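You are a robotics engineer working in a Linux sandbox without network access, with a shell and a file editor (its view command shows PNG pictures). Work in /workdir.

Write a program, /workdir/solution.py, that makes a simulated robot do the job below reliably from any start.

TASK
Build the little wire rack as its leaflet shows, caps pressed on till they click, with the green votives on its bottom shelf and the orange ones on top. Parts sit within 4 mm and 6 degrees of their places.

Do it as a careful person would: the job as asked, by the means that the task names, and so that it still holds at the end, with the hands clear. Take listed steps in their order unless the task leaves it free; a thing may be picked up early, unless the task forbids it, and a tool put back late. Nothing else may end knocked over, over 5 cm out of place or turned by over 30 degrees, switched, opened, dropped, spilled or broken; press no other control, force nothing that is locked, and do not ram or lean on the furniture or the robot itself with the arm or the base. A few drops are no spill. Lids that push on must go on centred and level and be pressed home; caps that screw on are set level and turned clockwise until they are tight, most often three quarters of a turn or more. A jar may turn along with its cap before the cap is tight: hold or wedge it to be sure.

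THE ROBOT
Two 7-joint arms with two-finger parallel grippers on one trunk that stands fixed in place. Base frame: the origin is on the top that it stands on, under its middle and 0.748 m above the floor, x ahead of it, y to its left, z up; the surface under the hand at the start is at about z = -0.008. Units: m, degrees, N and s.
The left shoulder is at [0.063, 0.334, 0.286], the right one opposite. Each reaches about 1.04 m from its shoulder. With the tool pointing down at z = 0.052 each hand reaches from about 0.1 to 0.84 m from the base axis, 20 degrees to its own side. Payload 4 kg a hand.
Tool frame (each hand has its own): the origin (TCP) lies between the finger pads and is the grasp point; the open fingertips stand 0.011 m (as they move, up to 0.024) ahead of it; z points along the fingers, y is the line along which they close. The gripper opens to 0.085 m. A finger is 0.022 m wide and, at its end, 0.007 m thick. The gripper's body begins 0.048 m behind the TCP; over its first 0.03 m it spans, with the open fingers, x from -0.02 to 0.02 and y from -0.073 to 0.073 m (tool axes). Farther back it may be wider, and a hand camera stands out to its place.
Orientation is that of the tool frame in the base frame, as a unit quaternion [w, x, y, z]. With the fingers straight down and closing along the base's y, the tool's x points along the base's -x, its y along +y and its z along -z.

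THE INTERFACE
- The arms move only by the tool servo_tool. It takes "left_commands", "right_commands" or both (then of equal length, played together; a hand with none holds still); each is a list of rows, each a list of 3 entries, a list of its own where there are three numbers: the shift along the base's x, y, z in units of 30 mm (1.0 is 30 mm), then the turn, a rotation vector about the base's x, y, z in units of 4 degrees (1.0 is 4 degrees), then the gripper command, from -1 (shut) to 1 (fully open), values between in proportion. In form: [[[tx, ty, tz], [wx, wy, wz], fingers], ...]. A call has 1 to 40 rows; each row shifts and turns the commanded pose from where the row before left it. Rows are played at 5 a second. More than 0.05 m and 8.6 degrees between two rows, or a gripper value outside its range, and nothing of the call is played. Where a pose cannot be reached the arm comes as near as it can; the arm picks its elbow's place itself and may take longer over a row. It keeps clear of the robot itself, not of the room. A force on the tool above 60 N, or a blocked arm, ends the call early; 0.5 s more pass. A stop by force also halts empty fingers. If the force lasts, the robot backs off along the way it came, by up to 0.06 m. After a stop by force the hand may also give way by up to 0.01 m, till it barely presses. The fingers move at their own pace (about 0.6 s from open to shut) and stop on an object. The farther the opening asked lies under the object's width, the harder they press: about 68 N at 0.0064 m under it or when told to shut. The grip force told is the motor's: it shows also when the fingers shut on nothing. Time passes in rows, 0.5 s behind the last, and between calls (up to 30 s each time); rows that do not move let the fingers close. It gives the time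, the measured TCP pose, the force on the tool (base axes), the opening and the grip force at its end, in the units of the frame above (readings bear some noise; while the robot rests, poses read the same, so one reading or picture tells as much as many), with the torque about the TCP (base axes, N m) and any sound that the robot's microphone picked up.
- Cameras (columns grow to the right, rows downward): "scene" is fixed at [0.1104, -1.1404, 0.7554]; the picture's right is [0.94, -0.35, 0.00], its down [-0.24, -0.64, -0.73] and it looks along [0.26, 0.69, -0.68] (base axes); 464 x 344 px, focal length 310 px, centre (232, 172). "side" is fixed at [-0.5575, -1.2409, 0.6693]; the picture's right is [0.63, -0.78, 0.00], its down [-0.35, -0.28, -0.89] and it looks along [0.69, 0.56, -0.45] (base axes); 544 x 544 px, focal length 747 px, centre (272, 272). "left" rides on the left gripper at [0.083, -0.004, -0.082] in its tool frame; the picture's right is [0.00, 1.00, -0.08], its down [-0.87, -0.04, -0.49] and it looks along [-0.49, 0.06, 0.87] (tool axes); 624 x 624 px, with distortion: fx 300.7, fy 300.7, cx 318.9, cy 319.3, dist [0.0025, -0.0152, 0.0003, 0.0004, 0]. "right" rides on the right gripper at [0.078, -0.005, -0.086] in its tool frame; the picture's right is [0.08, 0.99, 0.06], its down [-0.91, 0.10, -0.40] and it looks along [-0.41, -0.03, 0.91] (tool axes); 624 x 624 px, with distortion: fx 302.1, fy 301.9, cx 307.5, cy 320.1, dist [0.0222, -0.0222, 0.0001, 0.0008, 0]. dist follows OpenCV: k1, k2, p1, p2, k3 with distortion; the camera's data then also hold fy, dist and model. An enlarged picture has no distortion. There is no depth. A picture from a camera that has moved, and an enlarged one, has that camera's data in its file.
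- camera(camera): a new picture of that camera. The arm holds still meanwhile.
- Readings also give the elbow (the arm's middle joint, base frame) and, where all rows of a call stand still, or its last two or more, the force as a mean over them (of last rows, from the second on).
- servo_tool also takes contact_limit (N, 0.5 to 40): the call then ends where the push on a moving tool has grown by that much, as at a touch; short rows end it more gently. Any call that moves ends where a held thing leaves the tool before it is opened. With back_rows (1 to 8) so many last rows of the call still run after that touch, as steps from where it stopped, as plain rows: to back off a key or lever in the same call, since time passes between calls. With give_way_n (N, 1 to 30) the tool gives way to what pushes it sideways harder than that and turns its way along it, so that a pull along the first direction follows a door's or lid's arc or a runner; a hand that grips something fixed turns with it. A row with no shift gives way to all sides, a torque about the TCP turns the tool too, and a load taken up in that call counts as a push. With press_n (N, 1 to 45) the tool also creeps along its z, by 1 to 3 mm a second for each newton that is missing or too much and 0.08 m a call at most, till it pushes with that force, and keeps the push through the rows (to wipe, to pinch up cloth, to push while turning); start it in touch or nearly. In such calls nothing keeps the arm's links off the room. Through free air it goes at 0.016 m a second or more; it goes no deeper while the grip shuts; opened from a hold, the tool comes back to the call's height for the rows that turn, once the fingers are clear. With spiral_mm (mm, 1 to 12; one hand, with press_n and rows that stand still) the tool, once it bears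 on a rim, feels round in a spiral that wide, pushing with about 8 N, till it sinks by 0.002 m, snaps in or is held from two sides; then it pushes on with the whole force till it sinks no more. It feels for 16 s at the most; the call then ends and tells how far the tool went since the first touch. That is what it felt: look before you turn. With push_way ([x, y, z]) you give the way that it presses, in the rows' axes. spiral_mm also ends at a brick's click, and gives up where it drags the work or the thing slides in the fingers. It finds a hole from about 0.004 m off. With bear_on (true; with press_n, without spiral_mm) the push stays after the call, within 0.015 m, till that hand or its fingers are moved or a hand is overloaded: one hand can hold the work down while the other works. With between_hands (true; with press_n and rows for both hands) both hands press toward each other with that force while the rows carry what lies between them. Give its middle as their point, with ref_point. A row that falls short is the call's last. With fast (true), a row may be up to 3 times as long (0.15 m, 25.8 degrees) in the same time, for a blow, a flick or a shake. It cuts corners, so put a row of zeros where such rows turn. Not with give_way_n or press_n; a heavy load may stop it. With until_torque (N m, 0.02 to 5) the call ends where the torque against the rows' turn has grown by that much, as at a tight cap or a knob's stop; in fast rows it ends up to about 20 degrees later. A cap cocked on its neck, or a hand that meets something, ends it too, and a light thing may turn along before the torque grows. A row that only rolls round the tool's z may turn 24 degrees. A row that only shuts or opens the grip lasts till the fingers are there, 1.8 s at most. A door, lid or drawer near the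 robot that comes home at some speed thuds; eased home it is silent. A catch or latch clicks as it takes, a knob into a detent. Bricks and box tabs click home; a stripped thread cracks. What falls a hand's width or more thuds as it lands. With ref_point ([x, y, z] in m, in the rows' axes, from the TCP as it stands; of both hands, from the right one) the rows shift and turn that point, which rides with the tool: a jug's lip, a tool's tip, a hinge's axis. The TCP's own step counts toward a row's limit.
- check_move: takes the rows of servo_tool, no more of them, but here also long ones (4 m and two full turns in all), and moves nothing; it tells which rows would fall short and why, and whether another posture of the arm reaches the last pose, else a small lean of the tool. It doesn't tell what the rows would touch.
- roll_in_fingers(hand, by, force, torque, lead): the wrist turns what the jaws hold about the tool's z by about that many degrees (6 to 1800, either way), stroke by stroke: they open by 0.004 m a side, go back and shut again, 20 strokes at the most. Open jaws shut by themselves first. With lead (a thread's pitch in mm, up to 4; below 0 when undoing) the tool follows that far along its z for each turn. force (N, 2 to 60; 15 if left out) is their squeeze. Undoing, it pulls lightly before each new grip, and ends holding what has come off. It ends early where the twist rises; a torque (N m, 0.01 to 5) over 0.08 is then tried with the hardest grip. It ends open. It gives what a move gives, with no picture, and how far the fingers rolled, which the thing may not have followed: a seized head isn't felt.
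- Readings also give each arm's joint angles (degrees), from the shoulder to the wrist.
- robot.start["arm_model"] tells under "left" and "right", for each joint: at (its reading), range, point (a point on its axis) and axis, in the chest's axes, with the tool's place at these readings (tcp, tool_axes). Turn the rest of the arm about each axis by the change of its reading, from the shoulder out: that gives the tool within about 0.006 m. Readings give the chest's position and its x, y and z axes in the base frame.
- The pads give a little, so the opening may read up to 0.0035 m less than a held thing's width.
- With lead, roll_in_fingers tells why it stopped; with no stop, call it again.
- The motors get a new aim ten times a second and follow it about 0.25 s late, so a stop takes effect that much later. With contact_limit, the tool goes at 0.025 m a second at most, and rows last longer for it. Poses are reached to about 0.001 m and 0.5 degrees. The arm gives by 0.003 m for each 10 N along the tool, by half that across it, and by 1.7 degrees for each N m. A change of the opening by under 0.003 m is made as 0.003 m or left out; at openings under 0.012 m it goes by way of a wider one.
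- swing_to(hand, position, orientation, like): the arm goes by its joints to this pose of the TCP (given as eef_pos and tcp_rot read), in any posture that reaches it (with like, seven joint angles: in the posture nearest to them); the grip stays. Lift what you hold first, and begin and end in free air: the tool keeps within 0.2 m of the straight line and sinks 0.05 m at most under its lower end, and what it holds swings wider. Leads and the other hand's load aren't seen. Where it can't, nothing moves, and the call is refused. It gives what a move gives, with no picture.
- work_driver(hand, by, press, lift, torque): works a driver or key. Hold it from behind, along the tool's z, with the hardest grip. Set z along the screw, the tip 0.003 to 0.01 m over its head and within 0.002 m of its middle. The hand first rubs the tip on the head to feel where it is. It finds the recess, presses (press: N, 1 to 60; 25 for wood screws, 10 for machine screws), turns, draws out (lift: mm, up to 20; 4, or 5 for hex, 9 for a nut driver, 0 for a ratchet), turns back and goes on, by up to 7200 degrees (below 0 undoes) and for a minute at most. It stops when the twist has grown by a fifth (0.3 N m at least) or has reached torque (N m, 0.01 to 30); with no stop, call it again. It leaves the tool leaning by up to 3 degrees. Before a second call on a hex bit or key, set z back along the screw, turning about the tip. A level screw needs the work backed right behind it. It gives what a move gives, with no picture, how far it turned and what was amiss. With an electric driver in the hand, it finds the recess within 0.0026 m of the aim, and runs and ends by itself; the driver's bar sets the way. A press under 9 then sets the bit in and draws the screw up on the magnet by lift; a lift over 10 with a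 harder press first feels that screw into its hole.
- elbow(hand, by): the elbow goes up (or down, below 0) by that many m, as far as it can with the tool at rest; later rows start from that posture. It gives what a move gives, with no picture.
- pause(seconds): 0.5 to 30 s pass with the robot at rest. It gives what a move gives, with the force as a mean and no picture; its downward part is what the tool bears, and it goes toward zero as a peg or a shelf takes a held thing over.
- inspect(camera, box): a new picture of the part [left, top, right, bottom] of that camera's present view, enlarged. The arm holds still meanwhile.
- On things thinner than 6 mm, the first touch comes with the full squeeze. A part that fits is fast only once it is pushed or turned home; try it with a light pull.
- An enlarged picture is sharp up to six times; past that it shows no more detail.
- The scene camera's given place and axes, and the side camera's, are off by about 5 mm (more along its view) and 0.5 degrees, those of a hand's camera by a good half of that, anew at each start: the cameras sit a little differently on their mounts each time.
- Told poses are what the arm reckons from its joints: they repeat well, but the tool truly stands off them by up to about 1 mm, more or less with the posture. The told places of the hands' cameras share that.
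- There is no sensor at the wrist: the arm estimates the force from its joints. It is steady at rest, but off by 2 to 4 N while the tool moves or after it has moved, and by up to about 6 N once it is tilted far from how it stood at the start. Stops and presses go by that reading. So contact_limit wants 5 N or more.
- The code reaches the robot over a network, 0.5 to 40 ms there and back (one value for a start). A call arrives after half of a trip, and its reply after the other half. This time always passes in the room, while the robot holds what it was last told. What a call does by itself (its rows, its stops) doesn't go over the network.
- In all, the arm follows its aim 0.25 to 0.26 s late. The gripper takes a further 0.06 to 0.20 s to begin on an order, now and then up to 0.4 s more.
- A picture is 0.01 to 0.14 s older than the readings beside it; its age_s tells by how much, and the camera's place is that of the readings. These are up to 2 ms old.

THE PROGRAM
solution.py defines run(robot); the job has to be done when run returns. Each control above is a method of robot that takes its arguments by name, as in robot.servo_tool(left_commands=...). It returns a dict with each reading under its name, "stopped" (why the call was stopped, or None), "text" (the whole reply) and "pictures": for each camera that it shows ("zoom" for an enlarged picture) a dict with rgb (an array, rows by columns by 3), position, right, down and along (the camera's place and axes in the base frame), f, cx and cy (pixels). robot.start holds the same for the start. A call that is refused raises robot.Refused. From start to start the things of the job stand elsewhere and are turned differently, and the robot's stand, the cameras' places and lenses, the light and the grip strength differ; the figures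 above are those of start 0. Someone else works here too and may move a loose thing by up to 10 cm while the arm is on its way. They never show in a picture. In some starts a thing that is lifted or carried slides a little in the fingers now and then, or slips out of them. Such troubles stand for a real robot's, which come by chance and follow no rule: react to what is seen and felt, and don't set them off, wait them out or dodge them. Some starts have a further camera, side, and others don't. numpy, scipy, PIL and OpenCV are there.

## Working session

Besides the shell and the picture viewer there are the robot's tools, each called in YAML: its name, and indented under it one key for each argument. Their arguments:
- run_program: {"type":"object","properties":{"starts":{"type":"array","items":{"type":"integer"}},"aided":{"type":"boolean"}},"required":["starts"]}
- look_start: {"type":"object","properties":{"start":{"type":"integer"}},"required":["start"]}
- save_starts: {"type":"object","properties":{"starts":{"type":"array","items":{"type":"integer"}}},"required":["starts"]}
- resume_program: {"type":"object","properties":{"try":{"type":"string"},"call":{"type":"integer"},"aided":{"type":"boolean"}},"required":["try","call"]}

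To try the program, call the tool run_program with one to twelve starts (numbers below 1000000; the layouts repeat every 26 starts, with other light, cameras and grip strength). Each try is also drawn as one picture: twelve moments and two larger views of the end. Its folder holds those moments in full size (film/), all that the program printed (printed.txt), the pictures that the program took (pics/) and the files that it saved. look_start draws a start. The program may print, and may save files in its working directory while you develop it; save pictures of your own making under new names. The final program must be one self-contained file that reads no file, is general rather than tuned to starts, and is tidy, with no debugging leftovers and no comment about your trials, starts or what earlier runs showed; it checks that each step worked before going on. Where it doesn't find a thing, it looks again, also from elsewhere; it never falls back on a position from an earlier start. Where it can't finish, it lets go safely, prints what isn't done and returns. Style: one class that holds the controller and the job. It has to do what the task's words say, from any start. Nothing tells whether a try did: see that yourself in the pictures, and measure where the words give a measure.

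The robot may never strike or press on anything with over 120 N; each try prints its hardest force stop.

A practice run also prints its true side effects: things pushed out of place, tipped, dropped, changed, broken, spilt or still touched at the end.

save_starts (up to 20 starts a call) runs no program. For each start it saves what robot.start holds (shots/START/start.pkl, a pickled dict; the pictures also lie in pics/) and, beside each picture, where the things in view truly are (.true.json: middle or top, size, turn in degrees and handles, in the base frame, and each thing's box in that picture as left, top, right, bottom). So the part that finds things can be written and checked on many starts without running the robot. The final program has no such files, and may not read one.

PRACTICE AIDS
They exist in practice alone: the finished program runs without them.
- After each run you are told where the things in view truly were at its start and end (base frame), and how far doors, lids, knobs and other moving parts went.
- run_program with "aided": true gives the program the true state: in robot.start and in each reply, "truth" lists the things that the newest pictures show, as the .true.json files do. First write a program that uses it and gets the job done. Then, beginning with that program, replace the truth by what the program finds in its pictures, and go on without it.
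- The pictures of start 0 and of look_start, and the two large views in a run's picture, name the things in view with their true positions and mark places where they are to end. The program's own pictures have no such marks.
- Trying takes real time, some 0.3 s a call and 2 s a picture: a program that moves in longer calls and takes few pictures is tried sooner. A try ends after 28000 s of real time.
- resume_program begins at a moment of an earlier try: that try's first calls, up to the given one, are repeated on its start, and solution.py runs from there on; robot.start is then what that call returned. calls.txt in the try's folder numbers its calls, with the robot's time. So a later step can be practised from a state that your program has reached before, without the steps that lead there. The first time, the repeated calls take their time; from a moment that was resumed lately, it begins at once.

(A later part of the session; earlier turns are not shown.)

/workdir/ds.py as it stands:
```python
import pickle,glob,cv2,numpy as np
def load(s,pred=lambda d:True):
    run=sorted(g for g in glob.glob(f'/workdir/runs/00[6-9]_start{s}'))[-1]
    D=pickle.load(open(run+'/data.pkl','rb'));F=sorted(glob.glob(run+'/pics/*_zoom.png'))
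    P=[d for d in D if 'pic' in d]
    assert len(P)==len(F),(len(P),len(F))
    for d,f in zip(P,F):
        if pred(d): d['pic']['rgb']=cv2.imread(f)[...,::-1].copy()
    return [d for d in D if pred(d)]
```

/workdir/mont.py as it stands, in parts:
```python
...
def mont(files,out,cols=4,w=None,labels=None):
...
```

run_program:
  starts: [15,16,17,18,19,20,21,22,23,24,25]
  aided: true

```text
start 15: the program ran to its end; ended at 165 s after 177 calls; force stops 0; side effects: none; picture: runs/008_start15/film.png
truly, at the start (base frame, m): footed wire shelf middle [0.223, -0.355, 0.017], turned -98.0 degrees; long post middle [0.418, -0.471, 0.071], turned 46.0 degrees; long post middle [0.429, -0.44, 0.071], turned 37.0 degrees; long post middle [0.392, -0.418, 0.071], turned 10.0 degrees; long post middle [0.378, -0.222, 0.071], turned -156.0 degrees; small wire shelf middle [0.203, -0.011, 0.007], turned 167.0 degrees; short post middle [0.435, -0.27, 0.057], turned 169.0 degrees; short post middle [0.42, -0.238, 0.057], turned 143.0 degrees; short post middle [0.387, -0.449, 0.057], turned 147.0 degrees; short post middle [0.394, -0.286, 0.057], turned -19.0 degrees; small wire shelf middle [0.249, -0.646, 0.007], turned -97.0 degrees; guard rail middle [0.441, -0.677, 0.025], turned 79.0 degrees; guard rail middle [0.403, -0.67, 0.025], turned 79.0 degrees; green votive middle [0.385, 0.028, 0.024], turned -88.0 degrees; green votive middle [0.159, -0.183, 0.024], turned -20.0 degrees; orange votive middle [0.441, -0.122, 0.024], turned 100.0 degrees
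truly, at the end (base frame, m): footed wire shelf middle [0.223, -0.355, 0.017], turned -98.0 degrees; long post middle [0.418, -0.471, 0.071], turned 46.0 degrees; long post middle [0.429, -0.44, 0.071], turned 37.0 degrees; long post middle [0.392, -0.418, 0.071], turned 10.0 degrees; long post middle [0.378, -0.222, 0.071], turned -156.0 degrees; small wire shelf middle [0.203, -0.011, 0.007], turned 167.0 degrees; short post middle [0.435, -0.27, 0.057], turned 169.0 degrees; short post middle [0.42, -0.238, 0.057], turned 143.0 degrees; short post middle [0.387, -0.449, 0.057], turned 147.0 degrees; short post middle [0.394, -0.286, 0.057], turned -19.0 degrees; small wire shelf middle [0.249, -0.646, 0.007], turned -97.0 degrees; guard rail middle [0.441, -0.677, 0.025], turned 79.0 degrees; guard rail middle [0.403, -0.67, 0.025], turned 79.0 degrees; green votive middle [0.385, 0.028, 0.024], turned -88.0 degrees; green votive middle [0.159, -0.183, 0.024], turned -20.0 degrees; orange votive middle [0.441, -0.122, 0.024], turned 100.0 degrees

start 16: the program ran to its end; ended at 163 s after 177 calls; force stops 0; side effects: none; picture: runs/008_start16/film.png
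truly, at the start (base frame, m): footed wire shelf middle [0.293, -0.43, 0.009], turned -93.0 degrees; long post middle [0.462, -0.533, 0.066], turned -88.0 degrees; long post middle [0.415, -0.354, 0.066], turned -53.0 degrees; long post middle [0.445, -0.31, 0.066], turned -116.0 degrees; long post middle [0.416, -0.523, 0.066], turned 19.0 degrees; small wire shelf middle [0.228, -0.115, -0.002], turned -78.0 degrees; short post middle [0.466, -0.33, 0.052], turned -40.0 degrees; short post middle [0.443, -0.483, 0.052], turned 171.0 degrees; short post middle [0.469, -0.5, 0.052], turned 43.0 degrees; short post middle [0.407, -0.317, 0.052], turned -12.0 degrees; small wire shelf middle [0.059, -0.627, -0.002], turned -5.0 degrees; guard rail middle [0.401, -0.69, 0.018], turned 72.0 degrees; guard rail middle [0.362, -0.678, 0.018], turned 72.0 degrees; green votive middle [0.374, -0.236, 0.017], turned -63.0 degrees; green votive middle [0.453, -0.175, 0.017], turned 103.0 degrees; orange votive middle [0.473, -0.027, 0.017], turned -132.0 degrees
truly, at the end (base frame, m): footed wire shelf middle [0.293, -0.43, 0.009], turned -93.0 degrees; long post middle [0.462, -0.533, 0.066], turned -88.0 degrees; long post middle [0.415, -0.354, 0.066], turned -53.0 degrees; long post middle [0.445, -0.31, 0.066], turned -116.0 degrees; long post middle [0.416, -0.523, 0.066], turned 19.0 degrees; small wire shelf middle [0.228, -0.115, -0.002], turned -78.0 degrees; short post middle [0.466, -0.33, 0.052], turned -40.0 degrees; short post middle [0.443, -0.483, 0.052], turned 171.0 degrees; short post middle [0.469, -0.5, 0.052], turned 43.0 degrees; short post middle [0.407, -0.317, 0.052], turned -12.0 degrees; small wire shelf middle [0.059, -0.627, -0.002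], turned -5.0 degrees; guard rail middle [0.401, -0.69, 0.018], turned 72.0 degrees; guard rail middle [0.362, -0.678, 0.018], turned 72.0 degrees; green votive middle [0.374, -0.236, 0.017], turned -63.0 degrees; green votive middle [0.453, -0.175, 0.017], turned 103.0 degrees; orange votive middle [0.473, -0.027, 0.017], turned -132.0 degrees

start 17: the program ran to its end; ended at 65 s after 115 calls; force stops 0; side effects: none; picture: runs/008_start17/film.png
truly, at the start (base frame, m): footed wire shelf middle [0.24, -0.069, 0.015], turned -96.0 degrees; long post middle [0.439, -0.02, 0.073], turned 3.0 degrees; long post middle [0.475, -0.041, 0.073], turned 156.0 degrees; long post middle [0.419, -0.095, 0.073], turned 152.0 degrees; long post middle [0.403, -0.125, 0.073], turned 48.0 degrees; small wire shelf middle [0.25, 0.212, 0.004], turned -134.0 degrees; short post middle [0.467, -0.12, 0.058], turned -144.0 degrees; short post middle [0.491, -0.011, 0.058], turned 69.0 degrees; short post middle [0.466, 0.012, 0.058], turned 115.0 degrees; short post middle [0.467, -0.153, 0.058], turned 26.0 degrees; small wire shelf middle [0.194, -0.345, 0.004], turned -93.0 degrees; guard rail middle [0.474, -0.404, 0.024], turned 77.0 degrees; guard rail middle [0.435, -0.395, 0.024], turned 77.0 degrees; green votive middle [0.534, 0.265, 0.022], turned -115.0 degrees; green votive middle [0.433, 0.227, 0.022], turned 122.0 degrees; orange votive middle [0.538, 0.167, 0.022], turned 88.0 degrees
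truly, at the end (base frame, m): footed wire shelf middle [0.24, -0.069, 0.015], turned -96.0 degrees; long post middle [0.439, -0.02, 0.073], turned 3.0 degrees; long post middle [0.475, -0.041, 0.073], turned 156.0 degrees; long post middle [0.419, -0.095, 0.073], turned 152.0 degrees; long post middle [0.403, -0.125, 0.073], turned 48.0 degrees; small wire shelf middle [0.25, 0.212, 0.004], turned -134.0 degrees; short post middle [0.467, -0.12, 0.058], turned -144.0 degrees; short post middle [0.491, -0.011, 0.058], turned 69.0 degrees; short post middle [0.466, 0.012, 0.058], turned 115.0 degrees; short post middle [0.467, -0.153, 0.058], turned 26.0 degrees; small wire shelf middle [0.194, -0.345, 0.004], turned -93.0 degrees; guard rail middle [0.474, -0.404, 0.024], turned 77.0 degrees; guard rail middle [0.435, -0.395, 0.024], turned 77.0 degrees; green votive middle [0.534, 0.265, 0.022], turned -115.0 degrees; green votive middle [0.433, 0.227, 0.022], turned 122.0 degrees; orange votive middle [0.538, 0.167, 0.022], turned 88.0 degrees

start 18: the program ran to its end; ended at 164 s after 177 calls; force stops 0; side effects: none; picture: runs/008_start18/film.png
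truly, at the start (base frame, m): footed wire shelf middle [0.225, -0.308, 0.012], turned -102.0 degrees; long post middle [0.358, -0.255, 0.065], turned -177.0 degrees; long post middle [0.381, -0.534, 0.065], turned 39.0 degrees; long post middle [0.344, -0.49, 0.065], turned -101.0 degrees; long post middle [0.357, -0.314, 0.065], turned -4.0 degrees; small wire shelf middle [0.191, -0.104, 0.002], turned -8.0 degrees; short post middle [0.37, -0.287, 0.052], turned 167.0 degrees; short post middle [0.387, -0.242, 0.052], turned 178.0 degrees; short post middle [0.415, -0.478, 0.052], turned -55.0 degrees; short post middle [0.371, -0.506, 0.052], turned 44.0 degrees; small wire shelf middle [0.206, -0.604, 0.002], turned 70.0 degrees; guard rail middle [0.42, -0.661, 0.02], turned 78.0 degrees; guard rail middle [0.384, -0.653, 0.02], turned 78.0 degrees; green votive middle [0.398, -0.399, 0.019], turned 53.0 degrees; green votive middle [0.409, 0.006, 0.019], turned 14.0 degrees; orange votive middle [0.278, 0.042, 0.019], turned -84.0 degrees
truly, at the end (base frame, m): footed wire shelf middle [0.225, -0.308, 0.012], turned -102.0 degrees; long post middle [0.358, -0.255, 0.065], turned -177.0 degrees; long post middle [0.381, -0.534, 0.065], turned 39.0 degrees; long post middle [0.344, -0.49, 0.065], turned -101.0 degrees; long post middle [0.357, -0.314, 0.065], turned -4.0 degrees; small wire shelf middle [0.191, -0.105, 0.002], turned -8.0 degrees; short post middle [0.37, -0.287, 0.052], turned 167.0 degrees; short post middle [0.387, -0.242, 0.052], turned 178.0 degrees; short post middle [0.415, -0.478, 0.052], turned -55.0 degrees; short post middle [0.371, -0.506, 0.052], turned 44.0 degrees; small wire shelf middle [0.206, -0.604, 0.002], turned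 70.0 degrees; guard rail middle [0.42, -0.661, 0.02], turned 78.0 degrees; guard rail middle [0.384, -0.653, 0.02], turned 78.0 degrees; green votive middle [0.398, -0.399, 0.019], turned 53.0 degrees; green votive middle [0.409, 0.006, 0.019], turned 14.0 degrees; orange votive middle [0.278, 0.042, 0.019], turned -84.0 degrees

start 19: the program ran to its end; ended at 168 s after 177 calls; force stops 0; side effects: none; picture: runs/008_start19/film.png
truly, at the start (base frame, m): footed wire shelf middle [0.247, -0.223, 0.013], turned -106.0 degrees; long post middle [0.451, -0.142, 0.067], turned 150.0 degrees; long post middle [0.46, -0.185, 0.067], turned -45.0 degrees; long post middle [0.439, -0.335, 0.067], turned -109.0 degrees; long post middle [0.41, -0.147, 0.067], turned -108.0 degrees; small wire shelf middle [0.226, -0.011, 0.003], turned -161.0 degrees; short post middle [0.474, -0.335, 0.054], turned -172.0 degrees; short post middle [0.459, -0.369, 0.054], turned 84.0 degrees; short post middle [0.427, -0.372, 0.054], turned 142.0 degrees; short post middle [0.42, -0.183, 0.054], turned -116.0 degrees; small wire shelf middle [0.114, -0.509, 0.003], turned -165.0 degrees; guard rail middle [0.474, -0.478, 0.022], turned 87.0 degrees; guard rail middle [0.436, -0.476, 0.022], turned 87.0 degrees; green votive middle [0.454, -0.254, 0.02], turned 18.0 degrees; green votive middle [0.489, 0.13, 0.02], turned 173.0 degrees; orange votive middle [0.408, 0.086, 0.02], turned -11.0 degrees
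truly, at the end (base frame, m): footed wire shelf middle [0.247, -0.223, 0.013], turned -106.0 degrees; long post middle [0.451, -0.142, 0.067], turned 150.0 degrees; long post middle [0.46, -0.185, 0.067], turned -45.0 degrees; long post middle [0.439, -0.335, 0.067], turned -109.0 degrees; long post middle [0.41, -0.147, 0.067], turned -108.0 degrees; small wire shelf middle [0.226, -0.011, 0.003], turned -161.0 degrees; short post middle [0.474, -0.335, 0.054], turned -172.0 degrees; short post middle [0.459, -0.369, 0.054], turned 84.0 degrees; short post middle [0.427, -0.372, 0.054], turned 142.0 degrees; short post middle [0.42, -0.183, 0.054], turned -116.0 degrees; small wire shelf middle [0.114, -0.509, 0.003], turned -165.0 degrees; guard rail middle [0.474, -0.478, 0.022], turned 87.0 degrees; guard rail middle [0.436, -0.476, 0.022], turned 87.0 degrees; green votive middle [0.454, -0.254, 0.02], turned 18.0 degrees; green votive middle [0.489, 0.13, 0.02], turned 173.0 degrees; orange votive middle [0.408, 0.086, 0.02], turned -11.0 degrees

start 20: the program ran to its end; ended at 113 s after 146 calls; force stops 0; side effects: none; picture: runs/008_start20/film.png
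truly, at the start (base frame, m): footed wire shelf middle [0.282, -0.087, 0.014], turned -93.0 degrees; long post middle [0.385, -0.247, 0.067], turned -154.0 degrees; long post middle [0.436, -0.031, 0.067], turned 150.0 degrees; long post middle [0.416, -0.012, 0.067], turned -178.0 degrees; long post middle [0.423, -0.276, 0.067], turned -54.0 degrees; small wire shelf middle [0.335, 0.197, 0.004], turned -126.0 degrees; short post middle [0.454, -0.053, 0.054], turned -56.0 degrees; short post middle [0.478, 0.007, 0.054], turned -94.0 degrees; short post middle [0.42, -0.22, 0.054], turned 17.0 degrees; short post middle [0.446, -0.255, 0.054], turned -52.0 degrees; small wire shelf middle [0.23, -0.365, 0.004], turned 93.0 degrees; guard rail middle [0.514, -0.381, 0.022], turned 105.0 degrees; guard rail middle [0.478, -0.391, 0.022], turned 105.0 degrees; green votive middle [0.56, 0.151, 0.021], turned -108.0 degrees; green votive middle [0.536, 0.242, 0.021], turned -124.0 degrees; orange votive middle [0.469, 0.108, 0.021], turned -84.0 degrees
truly, at the end (base frame, m): footed wire shelf middle [0.282, -0.087, 0.014], turned -93.0 degrees; long post middle [0.385, -0.247, 0.067], turned -154.0 degrees; long post middle [0.436, -0.031, 0.067], turned 150.0 degrees; long post middle [0.416, -0.012, 0.067], turned -178.0 degrees; long post middle [0.423, -0.276, 0.067], turned -54.0 degrees; small wire shelf middle [0.336, 0.197, 0.004], turned -126.0 degrees; short post middle [0.454, -0.053, 0.054], turned -56.0 degrees; short post middle [0.478, 0.007, 0.054], turned -94.0 degrees; short post middle [0.42, -0.22, 0.054], turned 17.0 degrees; short post middle [0.446, -0.255, 0.054], turned -52.0 degrees; small wire shelf middle [0.23, -0.365, 0.004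], turned 93.0 degrees; guard rail middle [0.514, -0.381, 0.022], turned 105.0 degrees; guard rail middle [0.478, -0.391, 0.022], turned 105.0 degrees; green votive middle [0.56, 0.151, 0.021], turned -108.0 degrees; green votive middle [0.536, 0.242, 0.021], turned -124.0 degrees; orange votive middle [0.469, 0.108, 0.021], turned -84.0 degrees

start 21: the program ran to its end; ended at 164 s after 177 calls; force stops 0; side effects: none; picture: runs/008_start21/film.png
truly, at the start (base frame, m): footed wire shelf middle [0.31, -0.283, 0.018], turned -77.0 degrees; long post middle [0.48, -0.196, 0.077], turned -8.0 degrees; long post middle [0.509, -0.443, 0.077], turned -151.0 degrees; long post middle [0.439, -0.39, 0.077], turned -36.0 degrees; long post middle [0.476, -0.426, 0.077], turned -9.0 degrees; small wire shelf middle [0.172, -0.015, 0.007], turned -83.0 degrees; short post middle [0.516, -0.183, 0.062], turned -117.0 degrees; short post middle [0.533, -0.149, 0.062], turned 119.0 degrees; short post middle [0.467, -0.146, 0.062], turned -113.0 degrees; short post middle [0.481, -0.377, 0.062], turned -118.0 degrees; small wire shelf middle [0.278, -0.578, 0.007], turned -127.0 degrees; guard rail middle [0.583, -0.612, 0.027], turned 80.0 degrees; guard rail middle [0.543, -0.604, 0.027], turned 80.0 degrees; green votive middle [0.583, -0.009, 0.026], turned 123.0 degrees; green votive middle [0.446, 0.028, 0.026], turned 35.0 degrees; orange votive middle [0.338, 0.045, 0.026], turned 142.0 degrees
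truly, at the end (base frame, m): footed wire shelf middle [0.31, -0.283, 0.018], turned -77.0 degrees; long post middle [0.48, -0.196, 0.077], turned -8.0 degrees; long post middle [0.509, -0.443, 0.077], turned -151.0 degrees; long post middle [0.439, -0.39, 0.077], turned -36.0 degrees; long post middle [0.476, -0.426, 0.077], turned -9.0 degrees; small wire shelf middle [0.172, -0.015, 0.007], turned -83.0 degrees; short post middle [0.516, -0.183, 0.062], turned -117.0 degrees; short post middle [0.533, -0.149, 0.062], turned 119.0 degrees; short post middle [0.467, -0.146, 0.062], turned -113.0 degrees; short post middle [0.481, -0.377, 0.062], turned -118.0 degrees; small wire shelf middle [0.278, -0.578, 0.007], turned -127.0 degrees; guard rail middle [0.583, -0.612, 0.027], turned 80.0 degrees; guard rail middle [0.543, -0.604, 0.027], turned 80.0 degrees; green votive middle [0.583, -0.009, 0.026], turned 123.0 degrees; green votive middle [0.446, 0.028, 0.026], turned 35.0 degrees; orange votive middle [0.338, 0.045, 0.026], turned 142.0 degrees

start 22: the program ran to its end; ended at 162 s after 177 calls; force stops 0; side effects: none; picture: runs/008_start22/film.png
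truly, at the start (base frame, m): footed wire shelf middle [0.292, -0.305, 0.01], turned -93.0 degrees; long post middle [0.367, -0.567, 0.066], turned 115.0 degrees; long post middle [0.37, -0.531, 0.066], turned 175.0 degrees; long post middle [0.434, -0.294, 0.066], turned -9.0 degrees; long post middle [0.337, -0.551, 0.066], turned -66.0 degrees; small wire shelf middle [0.231, -0.055, -0.001], turned 172.0 degrees; short post middle [0.481, -0.3, 0.052], turned 17.0 degrees; short post middle [0.489, -0.258, 0.052], turned -10.0 degrees; short post middle [0.437, -0.26, 0.052], turned 30.0 degrees; short post middle [0.351, -0.508, 0.052], turned -165.0 degrees; small wire shelf middle [0.039, -0.544, -0.001], turned 97.0 degrees; guard rail middle [0.429, -0.681, 0.018], turned 99.0 degrees; guard rail middle [0.39, -0.687, 0.018], turned 99.0 degrees; green votive middle [0.432, -0.395, 0.017], turned -121.0 degrees; green votive middle [0.403, -0.196, 0.017], turned -169.0 degrees; orange votive middle [0.484, -0.177, 0.017], turned -137.0 degrees
truly, at the end (base frame, m): footed wire shelf middle [0.292, -0.305, 0.01], turned -93.0 degrees; long post middle [0.367, -0.567, 0.066], turned 115.0 degrees; long post middle [0.37, -0.531, 0.066], turned 175.0 degrees; long post middle [0.434, -0.294, 0.066], turned -9.0 degrees; long post middle [0.337, -0.551, 0.066], turned -66.0 degrees; small wire shelf middle [0.232, -0.056, -0.001], turned 172.0 degrees; short post middle [0.481, -0.3, 0.052], turned 17.0 degrees; short post middle [0.489, -0.258, 0.052], turned -10.0 degrees; short post middle [0.437, -0.26, 0.052], turned 30.0 degrees; short post middle [0.351, -0.508, 0.052], turned -165.0 degrees; small wire shelf middle [0.039, -0.544, -0.001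], turned 97.0 degrees; guard rail middle [0.429, -0.681, 0.018], turned 99.0 degrees; guard rail middle [0.39, -0.687, 0.018], turned 99.0 degrees; green votive middle [0.432, -0.395, 0.017], turned -121.0 degrees; green votive middle [0.403, -0.196, 0.017], turned -169.0 degrees; orange votive middle [0.484, -0.177, 0.017], turned -137.0 degrees

start 23: the program ran to its end; ended at 163 s after 177 calls; force stops 0; side effects: none; picture: runs/008_start23/film.png
truly, at the start (base frame, m): footed wire shelf middle [0.229, -0.403, 0.015], turned 98.0 degrees; long post middle [0.53, -0.56, 0.072], turned -165.0 degrees; long post middle [0.473, -0.528, 0.072], turned -157.0 degrees; long post middle [0.411, -0.211, 0.072], turned -37.0 degrees; long post middle [0.442, -0.227, 0.072], turned -33.0 degrees; small wire shelf middle [0.199, -0.149, 0.005], turned -79.0 degrees; short post middle [0.395, -0.236, 0.058], turned -149.0 degrees; short post middle [0.517, -0.507, 0.058], turned 74.0 degrees; short post middle [0.365, -0.219, 0.058], turned 114.0 degrees; short post middle [0.5, -0.537, 0.058], turned 13.0 degrees; small wire shelf middle [0.273, -0.712, 0.005], turned -89.0 degrees; guard rail middle [0.523, -0.679, 0.024], turned 96.0 degrees; guard rail middle [0.483, -0.683, 0.024], turned 96.0 degrees; green votive middle [0.395, -0.329, 0.023], turned -57.0 degrees; green votive middle [0.486, -0.094, 0.023], turned -90.0 degrees; orange votive middle [0.517, -0.446, 0.023], turned -80.0 degrees
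truly, at the end (base frame, m): footed wire shelf middle [0.229, -0.403, 0.015], turned 98.0 degrees; long post middle [0.53, -0.56, 0.072], turned -165.0 degrees; long post middle [0.473, -0.528, 0.072], turned -157.0 degrees; long post middle [0.411, -0.211, 0.072], turned -37.0 degrees; long post middle [0.442, -0.227, 0.072], turned -33.0 degrees; small wire shelf middle [0.199, -0.149, 0.005], turned -79.0 degrees; short post middle [0.395, -0.236, 0.058], turned -149.0 degrees; short post middle [0.517, -0.507, 0.058], turned 74.0 degrees; short post middle [0.365, -0.219, 0.058], turned 114.0 degrees; short post middle [0.5, -0.537, 0.058], turned 13.0 degrees; small wire shelf middle [0.273, -0.712, 0.005], turned -89.0 degrees; guard rail middle [0.523, -0.679, 0.024], turned 96.0 degrees; guard rail middle [0.483, -0.683, 0.024], turned 96.0 degrees; green votive middle [0.395, -0.329, 0.023], turned -57.0 degrees; green votive middle [0.486, -0.094, 0.023], turned -90.0 degrees; orange votive middle [0.517, -0.446, 0.023], turned -80.0 degrees

start 24: the program ran to its end; ended at 113 s after 146 calls; force stops 0; side effects: none; picture: runs/008_start24/film.png
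truly, at the start (base frame, m): footed wire shelf middle [0.172, 0.049, 0.012], turned 80.0 degrees; long post middle [0.478, 0.109, 0.066], turned -2.0 degrees; long post middle [0.491, -0.062, 0.066], turned 141.0 degrees; long post middle [0.448, -0.048, 0.066], turned 178.0 degrees; long post middle [0.42, 0.127, 0.066], turned 96.0 degrees; small wire shelf middle [0.205, 0.339, 0.002], turned -81.0 degrees; short post middle [0.429, 0.082, 0.053], turned -99.0 degrees; short post middle [0.415, -0.087, 0.053], turned 154.0 degrees; short post middle [0.449, -0.086, 0.053], turned -180.0 degrees; short post middle [0.453, 0.138, 0.053], turned -10.0 degrees; small wire shelf middle [0.302, -0.227, 0.002], turned -80.0 degrees; guard rail middle [0.476, -0.26, 0.02], turned 80.0 degrees; guard rail middle [0.439, -0.253, 0.02], turned 80.0 degrees; green votive middle [0.481, 0.008, 0.019], turned 152.0 degrees; green votive middle [0.538, 0.37, 0.019], turned 82.0 degrees; orange votive middle [0.376, 0.093, 0.019], turned 164.0 degrees
truly, at the end (base frame, m): footed wire shelf middle [0.172, 0.049, 0.012], turned 80.0 degrees; long post middle [0.478, 0.109, 0.066], turned -2.0 degrees; long post middle [0.491, -0.062, 0.066], turned 141.0 degrees; long post middle [0.448, -0.048, 0.066], turned 178.0 degrees; long post middle [0.42, 0.127, 0.066], turned 96.0 degrees; small wire shelf middle [0.205, 0.339, 0.002], turned -81.0 degrees; short post middle [0.429, 0.082, 0.053], turned -99.0 degrees; short post middle [0.415, -0.087, 0.053], turned 154.0 degrees; short post middle [0.449, -0.086, 0.053], turned -180.0 degrees; short post middle [0.453, 0.138, 0.053], turned -10.0 degrees; small wire shelf middle [0.302, -0.227, 0.002], turned -80.0 degrees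; guard rail middle [0.476, -0.26, 0.02], turned 80.0 degrees; guard rail middle [0.439, -0.253, 0.02], turned 80.0 degrees; green votive middle [0.481, 0.008, 0.019], turned 152.0 degrees; green votive middle [0.538, 0.37, 0.019], turned 82.0 degrees; orange votive middle [0.376, 0.093, 0.019], turned 164.0 degrees

start 25: the program ran to its end; ended at 162 s after 177 calls; force stops 0; side effects: none; picture: runs/008_start25/film.png
truly, at the start (base frame, m): footed wire shelf middle [0.242, -0.48, 0.01], turned -168.0 degrees; long post middle [0.528, -0.535, 0.068], turned 88.0 degrees; long post middle [0.488, -0.532, 0.068], turned -91.0 degrees; long post middle [0.425, -0.344, 0.068], turned -179.0 degrees; long post middle [0.446, -0.324, 0.068], turned 138.0 degrees; small wire shelf middle [0.23, -0.127, 0.0], turned -69.0 degrees; short post middle [0.525, -0.494, 0.054], turned -82.0 degrees; short post middle [0.437, -0.293, 0.054], turned -56.0 degrees; short post middle [0.401, -0.306, 0.054], turned -106.0 degrees; short post middle [0.476, -0.506, 0.054], turned -101.0 degrees; small wire shelf middle [0.327, -0.679, 0.0], turned 2.0 degrees; guard rail middle [0.555, -0.659, 0.019], turned 93.0 degrees; guard rail middle [0.515, -0.66, 0.019], turned 93.0 degrees; green votive middle [0.279, -0.325, 0.018], turned -67.0 degrees; green votive middle [0.48, -0.171, 0.018], turned 105.0 degrees; orange votive middle [0.518, -0.038, 0.018], turned 137.0 degrees
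truly, at the end (base frame, m): footed wire shelf middle [0.242, -0.48, 0.01], turned -168.0 degrees; long post middle [0.528, -0.535, 0.068], turned 88.0 degrees; long post middle [0.488, -0.532, 0.068], turned -91.0 degrees; long post middle [0.425, -0.344, 0.068], turned -179.0 degrees; long post middle [0.446, -0.324, 0.068], turned 138.0 degrees; small wire shelf middle [0.23, -0.128, 0.0], turned -69.0 degrees; short post middle [0.525, -0.494, 0.054], turned -82.0 degrees; short post middle [0.437, -0.293, 0.054], turned -56.0 degrees; short post middle [0.401, -0.306, 0.054], turned -106.0 degrees; short post middle [0.476, -0.506, 0.054], turned -101.0 degrees; small wire shelf middle [0.327, -0.679, 0.0], turned 2.0 degrees; guard rail middle [0.555, -0.659, 0.019], turned 93.0 degrees; guard rail middle [0.515, -0.66, 0.019], turned 93.0 degrees; green votive middle [0.279, -0.325, 0.018], turned -67.0 degrees; green votive middle [0.48, -0.171, 0.018], turned 105.0 degrees; orange votive middle [0.518, -0.038, 0.018], turned 137.0 degrees
```

```bash
cd /workdir; grep -h refused runs/008*/log.txt
python3 -c "
from ds import *;from mont import mont
ims=[]
for s in (1,7,13,18,22):
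    D=load(s,lambda d:d['tag'][0]=='finger' and d['tag'][1]==0 and d['tag'][2]==1)
    ims+=[np.clip(d['pic']['rgb'][...,::-1]*2.0,0,255).astype(np.uint8) for d in D]
mont(ims,'v/a.png',5,380)
"
```

```text
(no output)
```

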